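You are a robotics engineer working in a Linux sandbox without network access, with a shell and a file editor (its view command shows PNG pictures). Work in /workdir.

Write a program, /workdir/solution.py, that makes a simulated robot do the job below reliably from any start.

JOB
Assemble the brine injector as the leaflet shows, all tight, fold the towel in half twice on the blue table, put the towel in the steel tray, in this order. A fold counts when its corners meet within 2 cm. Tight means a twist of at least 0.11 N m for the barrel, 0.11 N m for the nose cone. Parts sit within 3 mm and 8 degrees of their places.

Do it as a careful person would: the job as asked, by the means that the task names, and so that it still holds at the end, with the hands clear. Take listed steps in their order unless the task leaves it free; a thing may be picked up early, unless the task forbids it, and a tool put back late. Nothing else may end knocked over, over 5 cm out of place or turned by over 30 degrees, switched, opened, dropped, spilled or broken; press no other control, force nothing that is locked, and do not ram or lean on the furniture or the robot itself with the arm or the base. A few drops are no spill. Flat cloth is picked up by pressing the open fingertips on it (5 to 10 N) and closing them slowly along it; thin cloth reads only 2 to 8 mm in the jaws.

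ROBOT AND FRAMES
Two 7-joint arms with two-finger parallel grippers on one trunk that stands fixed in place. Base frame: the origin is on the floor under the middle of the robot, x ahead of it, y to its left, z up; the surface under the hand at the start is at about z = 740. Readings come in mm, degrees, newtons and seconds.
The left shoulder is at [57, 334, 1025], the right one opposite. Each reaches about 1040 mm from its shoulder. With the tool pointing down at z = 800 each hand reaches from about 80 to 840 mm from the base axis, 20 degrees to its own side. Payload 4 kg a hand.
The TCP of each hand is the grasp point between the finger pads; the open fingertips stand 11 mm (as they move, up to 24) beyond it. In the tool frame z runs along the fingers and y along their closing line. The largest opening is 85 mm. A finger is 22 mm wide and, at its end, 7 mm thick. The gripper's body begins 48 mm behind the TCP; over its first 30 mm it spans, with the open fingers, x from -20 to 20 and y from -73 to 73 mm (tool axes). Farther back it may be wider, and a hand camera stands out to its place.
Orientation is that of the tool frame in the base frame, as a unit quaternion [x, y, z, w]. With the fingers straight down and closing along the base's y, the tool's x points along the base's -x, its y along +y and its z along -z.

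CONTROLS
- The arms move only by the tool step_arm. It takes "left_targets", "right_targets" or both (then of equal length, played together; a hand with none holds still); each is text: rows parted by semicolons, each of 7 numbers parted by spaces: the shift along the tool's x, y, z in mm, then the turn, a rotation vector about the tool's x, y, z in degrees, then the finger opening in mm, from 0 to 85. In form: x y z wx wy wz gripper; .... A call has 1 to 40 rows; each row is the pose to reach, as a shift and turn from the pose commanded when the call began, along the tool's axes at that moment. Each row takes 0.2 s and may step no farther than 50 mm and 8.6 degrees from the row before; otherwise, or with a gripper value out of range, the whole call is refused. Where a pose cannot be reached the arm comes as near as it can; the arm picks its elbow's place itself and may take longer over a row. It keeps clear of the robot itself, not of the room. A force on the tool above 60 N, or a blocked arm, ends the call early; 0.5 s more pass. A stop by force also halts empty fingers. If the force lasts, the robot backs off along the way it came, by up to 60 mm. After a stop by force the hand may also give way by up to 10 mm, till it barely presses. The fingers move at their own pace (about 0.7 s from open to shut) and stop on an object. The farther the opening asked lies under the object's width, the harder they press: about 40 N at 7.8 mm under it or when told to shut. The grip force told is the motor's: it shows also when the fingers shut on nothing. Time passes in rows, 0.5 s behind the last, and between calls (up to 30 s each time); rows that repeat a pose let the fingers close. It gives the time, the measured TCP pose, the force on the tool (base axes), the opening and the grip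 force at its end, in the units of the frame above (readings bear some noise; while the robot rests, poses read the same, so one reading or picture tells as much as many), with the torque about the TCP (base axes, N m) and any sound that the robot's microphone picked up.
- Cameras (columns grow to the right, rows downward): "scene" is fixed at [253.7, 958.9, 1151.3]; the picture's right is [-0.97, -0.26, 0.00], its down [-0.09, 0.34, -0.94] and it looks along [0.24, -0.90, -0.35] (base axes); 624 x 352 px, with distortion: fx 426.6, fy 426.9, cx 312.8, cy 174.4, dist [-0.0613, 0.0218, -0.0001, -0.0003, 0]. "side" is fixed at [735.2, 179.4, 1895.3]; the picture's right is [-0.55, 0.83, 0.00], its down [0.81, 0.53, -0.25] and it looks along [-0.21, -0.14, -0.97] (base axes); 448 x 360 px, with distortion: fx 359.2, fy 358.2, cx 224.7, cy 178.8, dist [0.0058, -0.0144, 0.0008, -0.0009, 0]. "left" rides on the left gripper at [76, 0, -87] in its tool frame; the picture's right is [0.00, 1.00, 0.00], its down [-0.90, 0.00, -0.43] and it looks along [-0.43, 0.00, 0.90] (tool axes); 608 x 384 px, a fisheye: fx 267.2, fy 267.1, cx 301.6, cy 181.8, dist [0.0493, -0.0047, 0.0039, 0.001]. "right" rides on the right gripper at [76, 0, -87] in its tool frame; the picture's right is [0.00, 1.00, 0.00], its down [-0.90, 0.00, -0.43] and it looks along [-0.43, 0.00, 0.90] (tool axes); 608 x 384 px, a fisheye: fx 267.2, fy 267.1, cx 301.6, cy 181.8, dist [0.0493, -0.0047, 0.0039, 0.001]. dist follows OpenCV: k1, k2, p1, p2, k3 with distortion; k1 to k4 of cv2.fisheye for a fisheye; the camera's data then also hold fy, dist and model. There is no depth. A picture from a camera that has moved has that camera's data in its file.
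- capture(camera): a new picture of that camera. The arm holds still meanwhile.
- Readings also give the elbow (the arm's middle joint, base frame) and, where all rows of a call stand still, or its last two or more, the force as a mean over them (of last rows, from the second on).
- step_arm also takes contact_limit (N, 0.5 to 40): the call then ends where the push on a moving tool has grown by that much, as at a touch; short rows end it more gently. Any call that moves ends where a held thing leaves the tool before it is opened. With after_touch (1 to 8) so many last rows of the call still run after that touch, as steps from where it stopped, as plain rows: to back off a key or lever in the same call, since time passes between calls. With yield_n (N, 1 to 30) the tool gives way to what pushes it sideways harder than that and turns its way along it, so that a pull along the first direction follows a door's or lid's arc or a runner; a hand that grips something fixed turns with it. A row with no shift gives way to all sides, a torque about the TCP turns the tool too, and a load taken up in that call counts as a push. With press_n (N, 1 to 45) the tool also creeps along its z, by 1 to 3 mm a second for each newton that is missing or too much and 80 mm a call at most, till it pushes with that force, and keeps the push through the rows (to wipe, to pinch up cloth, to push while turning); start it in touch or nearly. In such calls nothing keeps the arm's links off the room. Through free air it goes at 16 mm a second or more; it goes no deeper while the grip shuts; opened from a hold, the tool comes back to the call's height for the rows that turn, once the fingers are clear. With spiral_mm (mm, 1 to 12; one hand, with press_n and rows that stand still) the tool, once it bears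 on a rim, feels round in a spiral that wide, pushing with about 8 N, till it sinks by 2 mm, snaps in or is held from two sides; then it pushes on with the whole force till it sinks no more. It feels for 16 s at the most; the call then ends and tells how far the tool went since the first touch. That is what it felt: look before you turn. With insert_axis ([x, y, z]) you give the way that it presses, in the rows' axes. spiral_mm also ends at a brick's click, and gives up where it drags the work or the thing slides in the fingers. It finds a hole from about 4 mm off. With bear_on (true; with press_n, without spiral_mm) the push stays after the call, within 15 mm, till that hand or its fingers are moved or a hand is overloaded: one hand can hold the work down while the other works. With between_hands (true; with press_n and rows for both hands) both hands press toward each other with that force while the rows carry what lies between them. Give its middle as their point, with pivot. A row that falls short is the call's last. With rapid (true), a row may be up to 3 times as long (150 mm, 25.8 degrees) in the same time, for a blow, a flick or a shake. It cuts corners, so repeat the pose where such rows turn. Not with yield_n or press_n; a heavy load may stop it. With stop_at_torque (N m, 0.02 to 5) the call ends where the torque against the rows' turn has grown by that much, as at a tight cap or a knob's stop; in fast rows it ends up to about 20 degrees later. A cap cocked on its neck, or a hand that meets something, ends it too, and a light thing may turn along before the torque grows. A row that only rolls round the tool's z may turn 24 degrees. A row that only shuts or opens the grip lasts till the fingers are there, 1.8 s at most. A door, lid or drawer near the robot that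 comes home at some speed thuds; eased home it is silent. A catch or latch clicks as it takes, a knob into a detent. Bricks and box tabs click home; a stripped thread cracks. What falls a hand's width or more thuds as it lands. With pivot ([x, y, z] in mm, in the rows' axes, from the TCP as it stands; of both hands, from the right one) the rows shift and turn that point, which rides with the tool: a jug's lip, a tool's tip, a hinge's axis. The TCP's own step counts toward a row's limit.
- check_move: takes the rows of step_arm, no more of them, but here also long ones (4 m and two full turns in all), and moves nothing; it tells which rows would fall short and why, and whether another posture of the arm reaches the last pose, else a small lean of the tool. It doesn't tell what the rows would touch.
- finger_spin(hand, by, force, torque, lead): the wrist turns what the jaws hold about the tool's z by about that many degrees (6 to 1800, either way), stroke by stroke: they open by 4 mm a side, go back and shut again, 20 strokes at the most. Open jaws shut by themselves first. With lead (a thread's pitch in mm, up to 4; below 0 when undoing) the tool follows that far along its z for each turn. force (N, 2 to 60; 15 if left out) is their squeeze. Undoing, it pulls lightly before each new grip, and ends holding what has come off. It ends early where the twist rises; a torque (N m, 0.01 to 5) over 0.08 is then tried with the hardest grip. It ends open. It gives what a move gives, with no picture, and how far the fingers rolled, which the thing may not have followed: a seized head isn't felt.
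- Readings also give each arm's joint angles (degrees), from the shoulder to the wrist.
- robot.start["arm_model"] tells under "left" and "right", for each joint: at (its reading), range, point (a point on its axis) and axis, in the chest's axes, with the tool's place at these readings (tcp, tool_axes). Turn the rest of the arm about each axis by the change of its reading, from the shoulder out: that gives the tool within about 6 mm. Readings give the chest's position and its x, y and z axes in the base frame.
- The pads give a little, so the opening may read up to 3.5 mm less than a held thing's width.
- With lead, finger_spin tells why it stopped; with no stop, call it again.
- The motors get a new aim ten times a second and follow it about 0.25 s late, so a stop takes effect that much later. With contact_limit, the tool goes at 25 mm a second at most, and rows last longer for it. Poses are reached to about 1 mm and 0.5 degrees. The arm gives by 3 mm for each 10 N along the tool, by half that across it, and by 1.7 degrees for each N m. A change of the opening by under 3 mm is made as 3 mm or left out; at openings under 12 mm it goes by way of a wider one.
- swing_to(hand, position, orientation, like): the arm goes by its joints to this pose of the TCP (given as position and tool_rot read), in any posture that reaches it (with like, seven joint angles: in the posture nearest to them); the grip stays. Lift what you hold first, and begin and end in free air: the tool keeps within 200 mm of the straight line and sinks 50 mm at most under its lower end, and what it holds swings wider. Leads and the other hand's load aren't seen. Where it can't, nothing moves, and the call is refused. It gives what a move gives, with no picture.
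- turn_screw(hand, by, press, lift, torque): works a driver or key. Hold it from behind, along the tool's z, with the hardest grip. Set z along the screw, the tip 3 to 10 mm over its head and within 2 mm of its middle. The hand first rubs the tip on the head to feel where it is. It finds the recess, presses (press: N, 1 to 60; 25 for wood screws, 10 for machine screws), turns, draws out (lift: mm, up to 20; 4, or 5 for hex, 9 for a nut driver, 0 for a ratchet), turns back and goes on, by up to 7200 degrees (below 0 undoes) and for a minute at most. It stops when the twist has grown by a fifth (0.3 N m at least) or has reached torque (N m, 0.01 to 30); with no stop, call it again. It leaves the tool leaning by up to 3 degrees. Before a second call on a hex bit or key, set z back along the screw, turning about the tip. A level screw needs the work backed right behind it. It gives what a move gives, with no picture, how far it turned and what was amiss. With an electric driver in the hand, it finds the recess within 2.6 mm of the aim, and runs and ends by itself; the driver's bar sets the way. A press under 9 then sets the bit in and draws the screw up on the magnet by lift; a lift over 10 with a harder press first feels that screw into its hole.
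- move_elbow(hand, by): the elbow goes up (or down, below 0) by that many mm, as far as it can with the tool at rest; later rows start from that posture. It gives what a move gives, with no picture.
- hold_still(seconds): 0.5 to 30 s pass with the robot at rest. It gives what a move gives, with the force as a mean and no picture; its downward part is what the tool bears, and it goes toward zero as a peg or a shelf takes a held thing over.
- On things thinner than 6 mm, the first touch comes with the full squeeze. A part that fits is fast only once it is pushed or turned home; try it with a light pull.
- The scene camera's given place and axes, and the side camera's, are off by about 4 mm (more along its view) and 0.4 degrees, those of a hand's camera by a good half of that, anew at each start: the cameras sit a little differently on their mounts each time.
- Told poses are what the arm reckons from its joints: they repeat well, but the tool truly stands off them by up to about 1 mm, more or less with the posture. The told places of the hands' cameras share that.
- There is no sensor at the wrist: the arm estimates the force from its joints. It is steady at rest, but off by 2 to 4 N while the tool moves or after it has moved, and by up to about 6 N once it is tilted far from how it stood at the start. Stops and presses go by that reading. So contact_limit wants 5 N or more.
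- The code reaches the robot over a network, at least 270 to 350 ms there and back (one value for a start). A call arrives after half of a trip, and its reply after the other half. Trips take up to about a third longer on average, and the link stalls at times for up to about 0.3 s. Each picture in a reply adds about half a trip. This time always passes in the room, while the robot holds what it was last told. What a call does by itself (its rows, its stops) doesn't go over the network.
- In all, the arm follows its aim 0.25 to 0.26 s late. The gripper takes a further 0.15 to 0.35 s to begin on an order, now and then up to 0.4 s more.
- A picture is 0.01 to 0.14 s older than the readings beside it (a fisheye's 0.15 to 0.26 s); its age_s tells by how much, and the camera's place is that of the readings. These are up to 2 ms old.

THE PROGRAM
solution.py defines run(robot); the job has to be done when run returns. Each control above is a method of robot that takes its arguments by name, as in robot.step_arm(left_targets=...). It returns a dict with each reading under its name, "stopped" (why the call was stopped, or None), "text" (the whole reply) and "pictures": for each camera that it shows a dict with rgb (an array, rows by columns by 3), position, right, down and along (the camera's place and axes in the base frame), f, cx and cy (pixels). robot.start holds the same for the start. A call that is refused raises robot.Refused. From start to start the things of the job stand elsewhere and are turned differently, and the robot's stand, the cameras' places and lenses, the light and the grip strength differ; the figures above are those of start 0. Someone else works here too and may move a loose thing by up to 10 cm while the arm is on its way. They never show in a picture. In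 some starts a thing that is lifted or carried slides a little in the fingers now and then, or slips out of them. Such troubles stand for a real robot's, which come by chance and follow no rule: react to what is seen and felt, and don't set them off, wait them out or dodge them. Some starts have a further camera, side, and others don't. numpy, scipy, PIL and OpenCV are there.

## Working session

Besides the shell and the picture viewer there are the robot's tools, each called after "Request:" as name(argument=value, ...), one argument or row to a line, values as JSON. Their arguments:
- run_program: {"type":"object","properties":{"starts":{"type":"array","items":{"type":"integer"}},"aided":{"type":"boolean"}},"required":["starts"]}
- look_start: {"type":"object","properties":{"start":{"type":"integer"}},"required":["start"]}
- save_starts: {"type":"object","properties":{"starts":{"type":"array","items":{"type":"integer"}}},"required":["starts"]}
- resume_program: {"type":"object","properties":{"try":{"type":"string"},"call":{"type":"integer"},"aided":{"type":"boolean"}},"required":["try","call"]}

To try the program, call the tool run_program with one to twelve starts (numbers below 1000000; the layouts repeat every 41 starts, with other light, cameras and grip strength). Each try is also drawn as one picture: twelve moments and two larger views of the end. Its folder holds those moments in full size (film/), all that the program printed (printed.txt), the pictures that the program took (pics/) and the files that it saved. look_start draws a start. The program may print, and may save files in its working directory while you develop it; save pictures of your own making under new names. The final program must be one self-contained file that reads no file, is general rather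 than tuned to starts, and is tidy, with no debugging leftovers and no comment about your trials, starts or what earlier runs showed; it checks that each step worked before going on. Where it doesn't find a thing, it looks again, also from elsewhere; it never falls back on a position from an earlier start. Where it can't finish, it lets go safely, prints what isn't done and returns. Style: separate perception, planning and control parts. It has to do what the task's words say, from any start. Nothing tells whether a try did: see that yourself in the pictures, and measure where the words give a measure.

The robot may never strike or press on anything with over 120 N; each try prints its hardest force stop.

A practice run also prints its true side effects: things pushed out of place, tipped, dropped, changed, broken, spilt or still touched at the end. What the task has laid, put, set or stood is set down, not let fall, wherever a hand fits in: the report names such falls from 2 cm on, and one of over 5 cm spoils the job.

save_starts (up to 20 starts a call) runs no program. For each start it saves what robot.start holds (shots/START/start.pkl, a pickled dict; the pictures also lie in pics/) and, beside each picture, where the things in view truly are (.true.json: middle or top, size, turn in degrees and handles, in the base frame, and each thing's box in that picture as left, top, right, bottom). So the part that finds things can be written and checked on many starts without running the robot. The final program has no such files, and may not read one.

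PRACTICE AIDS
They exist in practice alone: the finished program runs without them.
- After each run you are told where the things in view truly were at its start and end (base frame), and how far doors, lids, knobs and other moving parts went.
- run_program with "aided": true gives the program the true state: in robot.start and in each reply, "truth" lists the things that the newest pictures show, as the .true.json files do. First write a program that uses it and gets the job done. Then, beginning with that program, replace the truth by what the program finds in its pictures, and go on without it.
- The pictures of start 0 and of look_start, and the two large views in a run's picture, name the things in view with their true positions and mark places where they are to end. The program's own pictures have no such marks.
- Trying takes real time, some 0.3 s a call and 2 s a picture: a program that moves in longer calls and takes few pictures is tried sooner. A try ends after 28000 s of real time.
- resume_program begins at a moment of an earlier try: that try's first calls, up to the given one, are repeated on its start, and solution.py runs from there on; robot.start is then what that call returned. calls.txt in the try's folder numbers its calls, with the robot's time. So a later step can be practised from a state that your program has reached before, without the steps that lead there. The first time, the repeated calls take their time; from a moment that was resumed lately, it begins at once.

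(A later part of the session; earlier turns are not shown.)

Request:
run_program(
  starts=[0,1,3,9,10,14,2,5,7,12,16,19],
  aided=true,
)

```text
start 0: the program ran to its end; ended at 508 s after 200 calls; force stops 0; side effects: none; picture: runs/010_start0/film.png
truly, at the start (base frame, mm): plunger middle [634.0, 310.0, 809.0], turned -90.0 degrees; dose collar middle [523.0, 210.0, 747.0], turned -112.0 degrees; return spring middle [573.0, 406.0, 754.0], turned 11.0 degrees; winged cap middle [509.0, 78.0, 747.0], turned 131.0 degrees; piston middle [484.0, 343.0, 759.0], turned 128.0 degrees; barrel middle [644.0, 432.0, 756.0], turned -141.0 degrees; nose cone middle [761.0, 369.0, 756.0], turned 128.0 degrees; needle middle [569.0, 277.0, 781.0], turned -90.0 degrees; needle guard middle [411.0, 442.0, 747.0], turned 40.0 degrees; wide nozzle middle [382.0, 141.0, 747.0], turned -44.0 degrees; towel middle [558.0, -160.0, 761.0], its own corners [[557.0, -99.0, 745.0], [647.0, -180.0, 750.0], [607.0, -212.0, 762.0], [453.0, -79.0, 743.0]], 30% lying open; blue table top [680.0, -75.0, 740.0], turned -90.0 degrees; tray top [592.0, -392.0, 744.0], turned -92.0 degrees; drying board middle [509.0, 310.0, 755.0], turned -90.0 degrees
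truly, at the end (base frame, mm): plunger middle [631.0, 170.0, 811.0], turned -90.0 degrees; dose collar middle [630.0, 170.0, 775.0], turned -11.0 degrees; return spring middle [613.0, 236.0, 746.0], turned 105.0 degrees; winged cap middle [509.0, 78.0, 747.0], turned 131.0 degrees; piston middle [484.0, 343.0, 759.0], turned 128.0 degrees; barrel middle [644.0, 432.0, 756.0], turned -141.0 degrees; nose cone middle [761.0, 369.0, 756.0], turned 128.0 degrees; needle middle [569.0, 277.0, 781.0], turned -90.0 degrees; needle guard middle [411.0, 442.0, 747.0], turned 40.0 degrees; wide nozzle middle [382.0, 141.0, 747.0], turned -44.0 degrees; towel middle [558.0, -160.0, 761.0], its own corners [[557.0, -99.0, 745.0], [647.0, -180.0, 750.0], [607.0, -212.0, 762.0], [453.0, -79.0, 743.0]], 30% lying open; blue table top [680.0, -75.0, 740.0], turned -90.0 degrees; tray top [592.0, -392.0, 744.0], turned -92.0 degrees; leaflet middle [806.0, 48.0, 873.0], turned -90.0 degrees; drying board middle [509.0, 310.0, 755.0], turned -90.0 degrees; steel tray middle [592.0, -392.0, 752.0], turned -92.0 degrees
At the return spring: the left hand lost what it held
At the return spring: the left hand lost what it held
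At the return spring: no hand can get at the return spring
At the return spring: no hand can get at the return spring
At the return spring: no hand can get at the return spring
At the return spring: no hand can get at the return spring
At the return spring: no hand can get at the return spring
At the return spring: no hand can get at the return spring
At the return spring: no hand can get at the return spring
FAIL <run_path>.Failure: the return spring could not be fitted

start 1: the program ran to its end; ended at 803 s after 299 calls; force stops 0; side effects: none; picture: runs/010_start1/film.png
truly, at the start (base frame, mm): plunger middle [615.0, 320.0, 809.0], turned -90.0 degrees; dose collar middle [437.0, 111.0, 747.0], turned 180.0 degrees; return spring middle [592.0, 478.0, 754.0], turned -116.0 degrees; winged cap middle [400.0, 180.0, 747.0], turned -90.0 degrees; piston middle [317.0, 171.0, 749.0], turned -75.0 degrees; barrel middle [433.0, 419.0, 756.0], turned 34.0 degrees; nose cone middle [377.0, 68.0, 756.0], turned -132.0 degrees; needle middle [550.0, 287.0, 781.0], turned -90.0 degrees; needle guard middle [420.0, 289.0, 757.0], turned 162.0 degrees; wide nozzle middle [401.0, 236.0, 748.0], turned -125.0 degrees; towel middle [441.0, -77.0, 759.0], its own corners [[437.0, -33.0, 741.0], [548.0, -107.0, 767.0], [413.0, -105.0, 795.0], [362.0, 33.0, 744.0]], 30% lying open; blue table top [630.0, -75.0, 740.0], turned -90.0 degrees; tray top [575.0, -480.0, 744.0], turned -65.0 degrees; drying board middle [490.0, 320.0, 755.0], turned -90.0 degrees
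truly, at the end (base frame, mm): plunger middle [580.0, 170.0, 811.0], turned 90.0 degrees; dose collar middle [580.0, 171.0, 775.0], turned -18.0 degrees; return spring middle [580.0, 171.0, 796.0], turned -105.0 degrees; winged cap middle [580.0, 171.0, 817.0], turned -90.0 degrees; piston middle [580.0, 170.0, 868.0], turned 67.0 degrees; barrel middle [580.0, 171.0, 856.0], turned -143.0 degrees; nose cone middle [580.0, 171.0, 900.0], turned 15.0 degrees; needle middle [580.0, 171.0, 938.0], turned -120.0 degrees; needle guard middle [417.0, 290.0, 757.0], turned 158.0 degrees; wide nozzle middle [401.0, 236.0, 748.0], turned -125.0 degrees; towel middle [441.0, -77.0, 759.0], its own corners [[437.0, -33.0, 741.0], [548.0, -107.0, 767.0], [413.0, -105.0, 795.0], [362.0, 33.0, 744.0]], 30% lying open; blue table top [630.0, -75.0, 740.0], turned -90.0 degrees; tray top [575.0, -480.0, 744.0], turned -65.0 degrees; leaflet middle [843.0, -51.0, 873.0], turned -86.0 degrees; drying board middle [490.0, 320.0, 755.0], turned -90.0 degrees
The piston was pressed with 38 N, but no click was heard
The needle was pressed with 38 N, but no click was heard
time up

start 3: the program ran to its end; ended at 805 s after 419 calls; force stops 0; side effects: none; picture: runs/010_start3/film.png
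truly, at the start (base frame, mm): plunger middle [582.0, 318.0, 809.0], turned -86.0 degrees; dose collar middle [340.0, 151.0, 747.0], turned 162.0 degrees; return spring middle [378.0, 161.0, 754.0], turned -100.0 degrees; winged cap middle [465.0, 117.0, 747.0], turned -72.0 degrees; piston middle [607.0, 457.0, 749.0], turned -11.0 degrees; barrel middle [303.0, 209.0, 756.0], turned -98.0 degrees; nose cone middle [435.0, 257.0, 766.0], turned -52.0 degrees; needle middle [519.0, 280.0, 781.0], turned -86.0 degrees; needle guard middle [620.0, 361.0, 747.0], turned 97.0 degrees; wide nozzle middle [399.0, 91.0, 747.0], turned 59.0 degrees; towel middle [508.0, -124.0, 759.0], its own corners [[493.0, -53.0, 746.0], [603.0, -136.0, 750.0], [522.0, -156.0, 797.0], [399.0, -39.0, 743.0]], 29% lying open; blue table top [630.0, -75.0, 740.0], turned -90.0 degrees; tray top [511.0, -355.0, 744.0], turned -76.0 degrees; drying board middle [457.0, 309.0, 755.0], turned -86.0 degrees; steel tray middle [511.0, -355.0, 752.0], turned -76.0 degrees
truly, at the end (base frame, mm): plunger middle [580.0, 169.0, 811.0], turned -90.0 degrees; dose collar middle [581.0, 169.0, 775.0], turned -128.0 degrees; return spring middle [581.0, 169.0, 796.0], turned -24.0 degrees; winged cap middle [580.0, 169.0, 817.0], turned -90.0 degrees; piston middle [580.0, 169.0, 868.0], turned -68.0 degrees; barrel middle [303.0, 209.0, 756.0], turned -98.0 degrees; nose cone middle [435.0, 257.0, 766.0], turned -52.0 degrees; needle middle [519.0, 280.0, 781.0], turned -86.0 degrees; needle guard middle [639.0, 363.0, 747.0], turned 7.0 degrees; wide nozzle middle [399.0, 91.0, 747.0], turned 59.0 degrees; towel middle [508.0, -124.0, 759.0], its own corners [[493.0, -53.0, 746.0], [603.0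, -136.0, 750.0], [522.0, -156.0, 797.0], [399.0, -39.0, 743.0]], 29% lying open; blue table top [630.0, -75.0, 740.0], turned -90.0 degrees; tray top [511.0, -355.0, 744.0], turned -76.0 degrees; steel tray middle [511.0, -355.0, 752.0], turned -76.0 degrees; drying board middle [457.0, 309.0, 755.0], turned -86.0 degrees; leaflet middle [853.0, -36.0, 873.0], turned -87.0 degrees
At the dose collar: the left hand lost what it held
At the piston: swing_to was refused: it found no way there; nothing moved
At the piston: swing_to was refused: it found no way there; nothing moved
At the piston: swing_to was refused: it found no way there; nothing moved
At the piston: the left hand lost what it held
At the piston: the left hand lost what it held
time up

start 9: the program ran to its end; ended at 805 s after 329 calls; force stops 0; side effects: none; picture: runs/010_start9/film.png
truly, at the start (base frame, mm): plunger middle [779.0, 337.0, 809.0], turned -88.0 degrees; dose collar middle [617.0, 218.0, 747.0], turned 164.0 degrees; return spring middle [837.0, 386.0, 754.0], turned 62.0 degrees; winged cap middle [564.0, 56.0, 747.0], turned -152.0 degrees; piston middle [887.0, 254.0, 749.0], turned 75.0 degrees; barrel middle [588.0, 291.0, 766.0], turned 21.0 degrees; nose cone middle [714.0, 240.0, 763.0], turned -179.0 degrees; needle middle [715.0, 302.0, 781.0], turned -88.0 degrees; needle guard middle [533.0, 195.0, 747.0], turned 99.0 degrees; wide nozzle middle [653.0, 448.0, 747.0], turned -18.0 degrees; towel middle [654.0, -173.0, 759.0], its own corners [[650.0, -129.0, 741.0], [747.0, -199.0, 750.0], [663.0, -209.0, 787.0], [557.0, -80.0, 745.0]], 26% lying open; blue table top [780.0, -75.0, 740.0], turned -90.0 degrees; tray top [627.0, -426.0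, 744.0], turned -114.0 degrees; drying board middle [654.0, 333.0, 755.0], turned -88.0 degrees; steel tray middle [627.0, -426.0, 752.0], turned -114.0 degrees
truly, at the end (base frame, mm): plunger middle [730.0, 176.0, 817.0], turned -91.0 degrees; dose collar middle [730.0, 167.0, 781.0], turned -5.0 degrees; return spring middle [731.0, 143.0, 787.0], turned -147.0 degrees; winged cap middle [564.0, 56.0, 747.0], turned -152.0 degrees; piston middle [887.0, 254.0, 749.0], turned 75.0 degrees; barrel middle [591.0, 292.0, 766.0], turned 21.0 degrees; nose cone middle [714.0, 240.0, 763.0], turned -179.0 degrees; needle middle [715.0, 302.0, 781.0], turned -88.0 degrees; needle guard middle [533.0, 195.0, 747.0], turned 99.0 degrees; wide nozzle middle [653.0, 448.0, 747.0], turned -18.0 degrees; towel middle [654.0, -173.0, 759.0], its own corners [[650.0, -129.0, 741.0], [747.0, -199.0, 750.0], [663.0, -209.0, 787.0], [557.0, -80.0, 745.0]], 26% lying open; blue table top [780.0, -75.0, 740.0], turned -90.0 degrees; tray top [627.0, -426.0, 744.0], turned -114.0 degrees; steel tray middle [627.0, -426.0, 752.0], turned -114.0 degrees; leaflet middle [966.0, -13.0, 873.0], turned -94.0 degrees
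At the return spring: swing_to was refused: it found no way there; nothing moved
At the return spring: the return spring has slid too far in the fingers
At the return spring: the return spring does not go on
At the return spring: the hand got no hold of the return spring
At the return spring: the return spring is not on its seat
time up

start 10: the program ran to its end; ended at 833 s after 312 calls; force stops 0; side effects: none; picture: runs/010_start10/film.png
truly, at the start (base frame, mm): plunger middle [715.0, 320.0, 809.0], turned -90.0 degrees; dose collar middle [742.0, 200.0, 750.0], turned 71.0 degrees; return spring middle [720.0, 455.0, 754.0], turned 75.0 degrees; winged cap middle [468.0, 67.0, 747.0], turned 124.0 degrees; piston middle [494.0, 213.0, 749.0], turned -156.0 degrees; barrel middle [477.0, 359.0, 767.0], turned -65.0 degrees; nose cone middle [423.0, 281.0, 762.0], turned 36.0 degrees; needle middle [650.0, 287.0, 781.0], turned -90.0 degrees; needle guard middle [657.0, 187.0, 759.0], turned 95.0 degrees; wide nozzle middle [555.0, 163.0, 747.0], turned 164.0 degrees; towel middle [586.0, -155.0, 760.0], its own corners [[617.0, -106.0, 741.0], [687.0, -210.0, 766.0], [559.0, -197.0, 804.0], [550.0, -42.0, 742.0]], 29% lying open; blue table top [730.0, -75.0, 740.0], turned -90.0 degrees; tray top [608.0, -486.0, 744.0], turned -70.0 degrees; drying board middle [590.0, 320.0, 755.0], turned -90.0 degrees
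truly, at the end (base frame, mm): plunger middle [680.0, 169.0, 811.0], turned -90.0 degrees; dose collar middle [681.0, 169.0, 775.0], turned -30.0 degrees; return spring middle [680.0, 169.0, 796.0], turned -69.0 degrees; winged cap middle [680.0, 169.0, 817.0], turned 89.0 degrees; piston middle [680.0, 169.0, 868.0], turned 113.0 degrees; barrel middle [680.0, 169.0, 856.0], turned 146.0 degrees; nose cone middle [680.0, 169.0, 900.0], turned 163.0 degrees; needle middle [650.0, 287.0, 781.0], turned -90.0 degrees; needle guard middle [463.0, 465.0, 747.0], turned -43.0 degrees; wide nozzle middle [555.0, 163.0, 747.0], turned 164.0 degrees; towel middle [586.0, -155.0, 760.0], its own corners [[617.0, -106.0, 741.0], [687.0, -210.0, 766.0], [559.0, -197.0, 804.0], [550.0, -42.0, 742.0]], 29% lying open; blue table top [730.0, -75.0, 740.0], turned -90.0 degrees; tray top [608.0, -486.0, 744.0], turned -70.0 degrees; leaflet middle [845.0, -49.0, 873.0], turned -93.0 degrees; drying board middle [590.0, 320.0, 755.0], turned -90.0 degrees
At the needle guard: the hand got no hold of the needle guard
The piston was pressed with 38 N, but no click was heard
time up

start 14: the program ran to its end; ended at 847 s after 319 calls; force stops 0; side effects: none; picture: runs/010_start14/film.png
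truly, at the start (base frame, mm): plunger middle [604.0, 325.0, 809.0], turned -89.0 degrees; dose collar middle [559.0, 355.0, 757.0], turned -51.0 degrees; return spring middle [510.0, 453.0, 754.0], turned -161.0 degrees; winged cap middle [527.0, 38.0, 747.0], turned 31.0 degrees; piston middle [387.0, 179.0, 749.0], turned 165.0 degrees; barrel middle [552.0, 228.0, 768.0], turned 0.0 degrees; nose cone middle [344.0, 90.0, 756.0], turned 150.0 degrees; needle middle [540.0, 291.0, 781.0], turned -89.0 degrees; needle guard middle [611.0, 238.0, 747.0], turned 63.0 degrees; wide nozzle middle [571.0, 170.0, 759.0], turned -46.0 degrees; towel middle [529.0, -79.0, 757.0], its own corners [[554.0, -38.0, 743.0], [631.0, -133.0, 766.0], [513.0, -189.0, 741.0], [462.0, 45.0, 745.0]], 34% lying open; blue table top [630.0, -75.0, 740.0], turned -90.0 degrees; tray top [549.0, -408.0, 744.0], turned -90.0 degrees; drying board middle [479.0, 323.0, 755.0], turned -89.0 degrees; leaflet middle [779.0, -40.0, 873.0], turned -111.0 degrees
truly, at the end (base frame, mm): plunger middle [581.0, 170.0, 811.0], turned -90.0 degrees; dose collar middle [580.0, 171.0, 775.0], turned 21.0 degrees; return spring middle [580.0, 170.0, 796.0], turned 68.0 degrees; winged cap middle [580.0, 170.0, 817.0], turned -90.0 degrees; piston middle [581.0, 170.0, 868.0], turned 153.0 degrees; barrel middle [580.0, 171.0, 856.0], turned 15.0 degrees; nose cone middle [344.0, 90.0, 756.0], turned 150.0 degrees; needle middle [540.0, 291.0, 781.0], turned -89.0 degrees; needle guard middle [611.0, 238.0, 747.0], turned 63.0 degrees; wide nozzle middle [604.0, 480.0, 747.0], turned -135.0 degrees; towel middle [529.0, -78.0, 757.0], its own corners [[554.0, -38.0, 743.0], [631.0, -133.0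, 766.0], [513.0, -189.0, 741.0], [456.0, 55.0, 742.0]], 36% lying open; blue table top [630.0, -75.0, 740.0], turned -90.0 degrees; tray top [549.0, -408.0, 744.0], turned -90.0 degrees; leaflet middle [779.0, -40.0, 873.0], turned -111.0 degrees; drying board middle [479.0, 323.0, 755.0], turned -89.0 degrees
At the piston: swing_to was refused: it found no way there; nothing moved
The piston was pressed with 38 N, but no click was heard
time up

start 2: the program ran to its end; ended at 334 s after 111 calls; force stops 0; side effects: in towel is still touched; picture: runs/010_start2/film.png
truly, at the start (base frame, mm): plunger middle [650.0, 300.0, 809.0], turned -96.0 degrees; dose collar middle [528.0, 257.0, 757.0], turned 54.0 degrees; return spring middle [806.0, 366.0, 754.0], turned 94.0 degrees; winged cap middle [379.0, 475.0, 747.0], turned 78.0 degrees; piston middle [396.0, 198.0, 749.0], turned -34.0 degrees; barrel middle [596.0, 417.0, 757.0], turned 133.0 degrees; nose cone middle [408.0, 297.0, 766.0], turned 35.0 degrees; needle middle [582.0, 273.0, 781.0], turned -96.0 degrees; needle guard middle [571.0, 189.0, 759.0], turned 9.0 degrees; wide nozzle middle [498.0, 387.0, 751.0], turned 119.0 degrees; towel middle [525.0, -96.0, 760.0], its own corners [[520.0, -44.0, 742.0], [625.0, -146.0, 743.0], [541.0, -140.0, 795.0], [400.0, -54.0, 743.0]], 27% lying open; blue table top [680.0, -75.0, 740.0], turned -90.0 degrees; tray top [520.0, -422.0, 744.0], turned -103.0 degrees; drying board middle [526.0, 312.0, 755.0], turned -96.0 degrees; leaflet middle [785.0, -38.0, 873.0], turned -105.0 degrees
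truly, at the end (base frame, mm): plunger middle [650.0, 300.0, 809.0], turned -96.0 degrees; dose collar middle [528.0, 257.0, 757.0], turned 54.0 degrees; return spring middle [806.0, 366.0, 754.0], turned 94.0 degrees; winged cap middle [379.0, 475.0, 747.0], turned 78.0 degrees; piston middle [396.0, 198.0, 749.0], turned -34.0 degrees; barrel middle [596.0, 417.0, 757.0], turned 133.0 degrees; nose cone middle [408.0, 297.0, 766.0], turned 35.0 degrees; needle middle [582.0, 273.0, 781.0], turned -96.0 degrees; needle guard middle [571.0, 189.0, 759.0], turned 9.0 degrees; wide nozzle middle [498.0, 387.0, 751.0], turned 119.0 degrees; towel middle [356.0, 41.0, 680.0], its own corners [[333.0, 184.0, 541.0], [434.0, 144.0, 741.0], [451.0, -102.0, 741.0], [323.0, -91.0, 538.0]], 36% lying open; blue table top [680.0, -75.0, 740.0], turned -90.0 degrees; tray top [520.0, -422.0, 744.0], turned -103.0 degrees; drying board middle [526.0, 312.0, 755.0], turned -96.0 degrees; leaflet middle [785.0, -38.0, 873.0], turned -105.0 degrees; steel tray middle [520.0, -422.0, 752.0], turned -103.0 degrees
At the towel: swing_to was refused: it found no way there; nothing moved
time up

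start 5: the program ran to its end; ended at 336 s after 120 calls; force stops 0; side effects: none; picture: runs/010_start5/film.png
truly, at the start (base frame, mm): plunger middle [565.0, 270.0, 809.0], turned -90.0 degrees; dose collar middle [349.0, 239.0, 757.0], turned 46.0 degrees; return spring middle [453.0, 401.0, 754.0], turned -169.0 degrees; winged cap middle [387.0, -23.0, 747.0], turned -133.0 degrees; piston middle [345.0, 432.0, 749.0], turned -40.0 degrees; barrel middle [252.0, 370.0, 756.0], turned 109.0 degrees; nose cone middle [380.0, 137.0, 756.0], turned 85.0 degrees; needle middle [500.0, 237.0, 781.0], turned -90.0 degrees; needle guard middle [377.0, 84.0, 747.0], turned 58.0 degrees; wide nozzle middle [423.0, 400.0, 747.0], turned 10.0 degrees; towel middle [469.0, -171.0, 759.0], its own corners [[486.0, -116.0, 743.0], [555.0, -183.0, 756.0], [480.0, -217.0, 796.0], [361.0, -81.0, 743.0]], 30% lying open; blue table top [580.0, -125.0, 740.0], turned -90.0 degrees; tray top [546.0, -422.0, 744.0], turned -111.0 degrees; drying board middle [440.0, 270.0, 755.0], turned -90.0 degrees; leaflet middle [725.0, 62.0, 873.0], turned -87.0 degrees; steel tray middle [546.0, -422.0, 752.0], turned -111.0 degrees
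truly, at the end (base frame, mm): plunger middle [565.0, 270.0, 809.0], turned -90.0 degrees; dose collar middle [349.0, 239.0, 757.0], turned 46.0 degrees; return spring middle [453.0, 401.0, 754.0], turned -169.0 degrees; winged cap middle [367.0, -24.0, 747.0], turned -133.0 degrees; piston middle [345.0, 432.0, 749.0], turned -40.0 degrees; barrel middle [252.0, 370.0, 756.0], turned 109.0 degrees; nose cone middle [380.0, 137.0, 756.0], turned 85.0 degrees; needle middle [500.0, 237.0, 781.0], turned -90.0 degrees; needle guard middle [377.0, 84.0, 747.0], turned 58.0 degrees; wide nozzle middle [423.0, 400.0, 747.0], turned 10.0 degrees; towel middle [421.0, -139.0, 745.0], its own corners [[571.0, -75.0, 741.0], [567.0, -69.0, 743.0], [282.0, -115.0, 741.0], [294.0, -92.0, 751.0]], 46% lying open; blue table top [580.0, -125.0, 740.0], turned -90.0 degrees; tray top [546.0, -422.0, 744.0], turned -111.0 degrees; drying board middle [440.0, 270.0, 755.0], turned -90.0 degrees; steel tray middle [546.0, -422.0, 752.0], turned -111.0 degrees; leaflet middle [725.0, 62.0, 873.0], turned -87.0 degrees
time up

start 7: the program ran to its end; ended at 335 s after 106 calls; force stops 0; side effects: none; picture: runs/010_start7/film.png
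truly, at the start (base frame, mm): plunger middle [762.0, 447.0, 809.0], turned -80.0 degrees; dose collar middle [620.0, 544.0, 747.0], turned -168.0 degrees; return spring middle [539.0, 464.0, 764.0], turned -61.0 degrees; winged cap middle [544.0, 224.0, 747.0], turned 17.0 degrees; piston middle [443.0, 242.0, 749.0], turned 37.0 degrees; barrel middle [399.0, 459.0, 756.0], turned 81.0 degrees; nose cone middle [589.0, 372.0, 766.0], turned -24.0 degrees; needle middle [704.0, 404.0, 781.0], turned -80.0 degrees; needle guard middle [521.0, 412.0, 757.0], turned 84.0 degrees; wide nozzle middle [811.0, 431.0, 747.0], turned -112.0 degrees; towel middle [587.0, 17.0, 759.0], its own corners [[602.0, 77.0, 743.0], [671.0, -45.0, 751.0], [540.0, -7.0, 806.0], [481.0, 109.0, 744.0]], 31% lying open; blue table top [730.0, 25.0, 740.0], turned -90.0 degrees; tray top [563.0, -287.0, 744.0], turned -115.0 degrees; drying board middle [639.0, 426.0, 755.0], turned -80.0 degrees
truly, at the end (base frame, mm): plunger middle [762.0, 447.0, 809.0], turned -80.0 degrees; dose collar middle [620.0, 544.0, 747.0], turned -168.0 degrees; return spring middle [539.0, 464.0, 764.0], turned -61.0 degrees; winged cap middle [544.0, 223.0, 747.0], turned 17.0 degrees; piston middle [432.0, 83.0, 749.0], turned 52.0 degrees; barrel middle [399.0, 459.0, 756.0], turned 81.0 degrees; nose cone middle [589.0, 372.0, 766.0], turned -24.0 degrees; needle middle [704.0, 404.0, 781.0], turned -80.0 degrees; needle guard middle [521.0, 412.0, 757.0], turned 84.0 degrees; wide nozzle middle [811.0, 431.0, 747.0], turned -112.0 degrees; towel middle [483.0, 82.0, 751.0], its own corners [[459.0, -137.0, 747.0], [450.0, 120.0, 741.0], [507.0, 260.0, 741.0], [369.0, 84.0, 739.0]], 41% lying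 open; blue table top [730.0, 25.0, 740.0], turned -90.0 degrees; tray top [563.0, -287.0, 744.0], turned -115.0 degrees; steel tray middle [563.0, -287.0, 752.0], turned -115.0 degrees; leaflet middle [878.0, 49.0, 873.0], turned -101.0 degrees; drying board middle [639.0, 426.0, 755.0], turned -80.0 degrees
time up

start 12: the program ran to its end; ended at 332 s after 107 calls; force stops 0; side effects: in towel is still touched; picture: runs/010_start12/film.png
truly, at the start (base frame, mm): plunger middle [520.0, 321.0, 809.0], turned -84.0 degrees; dose collar middle [264.0, 434.0, 747.0], turned 6.0 degrees; return spring middle [383.0, 32.0, 754.0], turned -42.0 degrees; winged cap middle [489.0, 469.0, 747.0], turned 14.0 degrees; piston middle [271.0, 114.0, 749.0], turned 86.0 degrees; barrel middle [407.0, 450.0, 756.0], turned -113.0 degrees; nose cone middle [306.0, 292.0, 766.0], turned 43.0 degrees; needle middle [458.0, 282.0, 781.0], turned -84.0 degrees; needle guard middle [465.0, 170.0, 759.0], turned -9.0 degrees; wide nozzle middle [575.0, 295.0, 747.0], turned 4.0 degrees; towel middle [354.0, -110.0, 759.0], its own corners [[349.0, -50.0, 747.0], [441.0, -103.0, 783.0], [328.0, -131.0, 786.0], [245.0, -59.0, 744.0]], 25% lying open; blue table top [530.0, -75.0, 740.0], turned -90.0 degrees; tray top [490.0, -496.0, 744.0], turned -88.0 degrees; drying board middle [395.0, 309.0, 755.0], turned -84.0 degrees; leaflet middle [727.0, -86.0, 873.0], turned -84.0 degrees
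truly, at the end (base frame, mm): plunger middle [520.0, 321.0, 809.0], turned -84.0 degrees; dose collar middle [264.0, 434.0, 747.0], turned 6.0 degrees; return spring middle [388.0, 83.0, 746.0], turned -180.0 degrees; winged cap middle [489.0, 469.0, 747.0], turned 14.0 degrees; piston middle [271.0, 114.0, 749.0], turned 86.0 degrees; barrel middle [407.0, 450.0, 756.0], turned -113.0 degrees; nose cone middle [306.0, 292.0, 766.0], turned 43.0 degrees; needle middle [458.0, 282.0, 781.0], turned -84.0 degrees; needle guard middle [465.0, 170.0, 759.0], turned -9.0 degrees; wide nozzle middle [575.0, 295.0, 747.0], turned 4.0 degrees; towel middle [448.0, 12.0, 935.0], its own corners [[592.0, -84.0, 1003.0], [381.0, 41.0, 904.0], [302.0, 65.0, 961.0], [518.0, -33.0, 788.0]], 22% lying open; blue table top [530.0, -75.0, 740.0], turned -90.0 degrees; tray top [490.0, -496.0, 744.0], turned -88.0 degrees; leaflet middle [727.0, -86.0, 873.0], turned -84.0 degrees; drying board middle [395.0, 309.0, 755.0], turned -84.0 degrees
At the towel: swing_to was refused: it found no way there; nothing moved
time up

start 16: the program ran to its end; ended at 333 s after 121 calls; force stops 0; side effects: none; picture: runs/010_start16/film.png
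truly, at the start (base frame, mm): plunger middle [615.0, 420.0, 809.0], turned -90.0 degrees; dose collar middle [369.0, 350.0, 752.0], turned 72.0 degrees; return spring middle [541.0, 339.0, 746.0], turned 180.0 degrees; winged cap middle [439.0, 185.0, 747.0], turned -67.0 degrees; piston middle [689.0, 379.0, 749.0], turned 116.0 degrees; barrel middle [432.0, 538.0, 756.0], turned 46.0 degrees; nose cone middle [440.0, 289.0, 756.0], turned 91.0 degrees; needle middle [550.0, 387.0, 781.0], turned -90.0 degrees; needle guard middle [486.0, 348.0, 747.0], turned 7.0 degrees; wide nozzle middle [354.0, 491.0, 747.0], turned -177.0 degrees; towel middle [489.0, -43.0, 758.0], its own corners [[483.0, 4.0, 741.0], [581.0, -114.0, 741.0], [476.0, -88.0, 794.0], [389.0, 56.0, 743.0]], 34% lying open; blue table top [630.0, 25.0, 740.0], turned -90.0 degrees; tray top [459.0, -318.0, 744.0], turned -88.0 degrees; drying board middle [490.0, 420.0, 755.0], turned -90.0 degrees; leaflet middle [734.0, 82.0, 873.0], turned -94.0 degrees
truly, at the end (base frame, mm): plunger middle [615.0, 420.0, 809.0], turned -90.0 degrees; dose collar middle [369.0, 350.0, 752.0], turned 72.0 degrees; return spring middle [541.0, 339.0, 746.0], turned 180.0 degrees; winged cap middle [439.0, 185.0, 747.0], turned -67.0 degrees; piston middle [689.0, 379.0, 749.0], turned 116.0 degrees; barrel middle [432.0, 538.0, 756.0], turned 46.0 degrees; nose cone middle [440.0, 289.0, 756.0], turned 91.0 degrees; needle middle [550.0, 387.0, 781.0], turned -90.0 degrees; needle guard middle [486.0, 348.0, 747.0], turned 7.0 degrees; wide nozzle middle [354.0, 491.0, 747.0], turned -177.0 degrees; towel middle [413.0, -17.0, 745.0], its own corners [[543.0, 166.0, 741.0], [542.0, -189.0, 741.0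], [305.0, -168.0, 741.0], [264.0, 115.0, 728.0]], 81% lying open; blue table top [630.0, 25.0, 740.0], turned -90.0 degrees; tray top [459.0, -318.0, 744.0], turned -88.0 degrees; drying board middle [490.0, 420.0, 755.0], turned -90.0 degrees; steel tray middle [459.0, -318.0, 752.0], turned -88.0 degrees; leaflet middle [734.0, 82.0, 873.0], turned -94.0 degrees
At the towel: swing_to was refused: it found no way there; nothing moved
time up

start 19: the program ran to its end; ended at 333 s after 121 calls; force stops 0; side effects: none; picture: runs/010_start19/film.png
truly, at the start (base frame, mm): plunger middle [649.0, 428.0, 809.0], turned -96.0 degrees; dose collar middle [409.0, 447.0, 757.0], turned -174.0 degrees; return spring middle [542.0, 574.0, 754.0], turned 37.0 degrees; winged cap middle [410.0, 142.0, 747.0], turned 58.0 degrees; piston middle [464.0, 335.0, 749.0], turned -51.0 degrees; barrel middle [531.0, 243.0, 756.0], turned -81.0 degrees; nose cone middle [518.0, 330.0, 756.0], turned 180.0 degrees; needle middle [581.0, 402.0, 781.0], turned -96.0 degrees; needle guard middle [368.0, 425.0, 757.0], turned -133.0 degrees; wide nozzle middle [385.0, 542.0, 747.0], turned -127.0 degrees; towel middle [556.0, 18.0, 760.0], its own corners [[577.0, 79.0, 746.0], [647.0, -11.0, 751.0], [537.0, -7.0, 787.0], [482.0, 125.0, 745.0]], 26% lying open; blue table top [680.0, 25.0, 740.0], turned -90.0 degrees; tray top [564.0, -243.0, 744.0], turned -87.0 degrees; drying board middle [525.0, 442.0, 755.0], turned -96.0 degrees
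truly, at the end (base frame, mm): plunger middle [649.0, 428.0, 809.0], turned -96.0 degrees; dose collar middle [409.0, 447.0, 757.0], turned -174.0 degrees; return spring middle [542.0, 574.0, 754.0], turned 37.0 degrees; winged cap middle [401.0, 158.0, 747.0], turned 44.0 degrees; piston middle [464.0, 335.0, 749.0], turned -51.0 degrees; barrel middle [531.0, 243.0, 756.0], turned -81.0 degrees; nose cone middle [518.0, 330.0, 756.0], turned 180.0 degrees; needle middle [581.0, 402.0, 781.0], turned -96.0 degrees; needle guard middle [368.0, 425.0, 757.0], turned -133.0 degrees; wide nozzle middle [385.0, 542.0, 747.0], turned -127.0 degrees; towel middle [392.0, 163.0, 744.0], its own corners [[476.0, 49.0, 765.0], [322.0, 29.0, 693.0], [425.0, 128.0, 762.0], [450.0, 259.0, 742.0]], 43% lying open; blue table top [680.0, 25.0, 740.0], turned -90.0 degrees; tray top [564.0, -243.0, 744.0], turned -87.0 degrees; drying board middle [525.0, 442.0, 755.0], turned -96.0 degrees
time up
```

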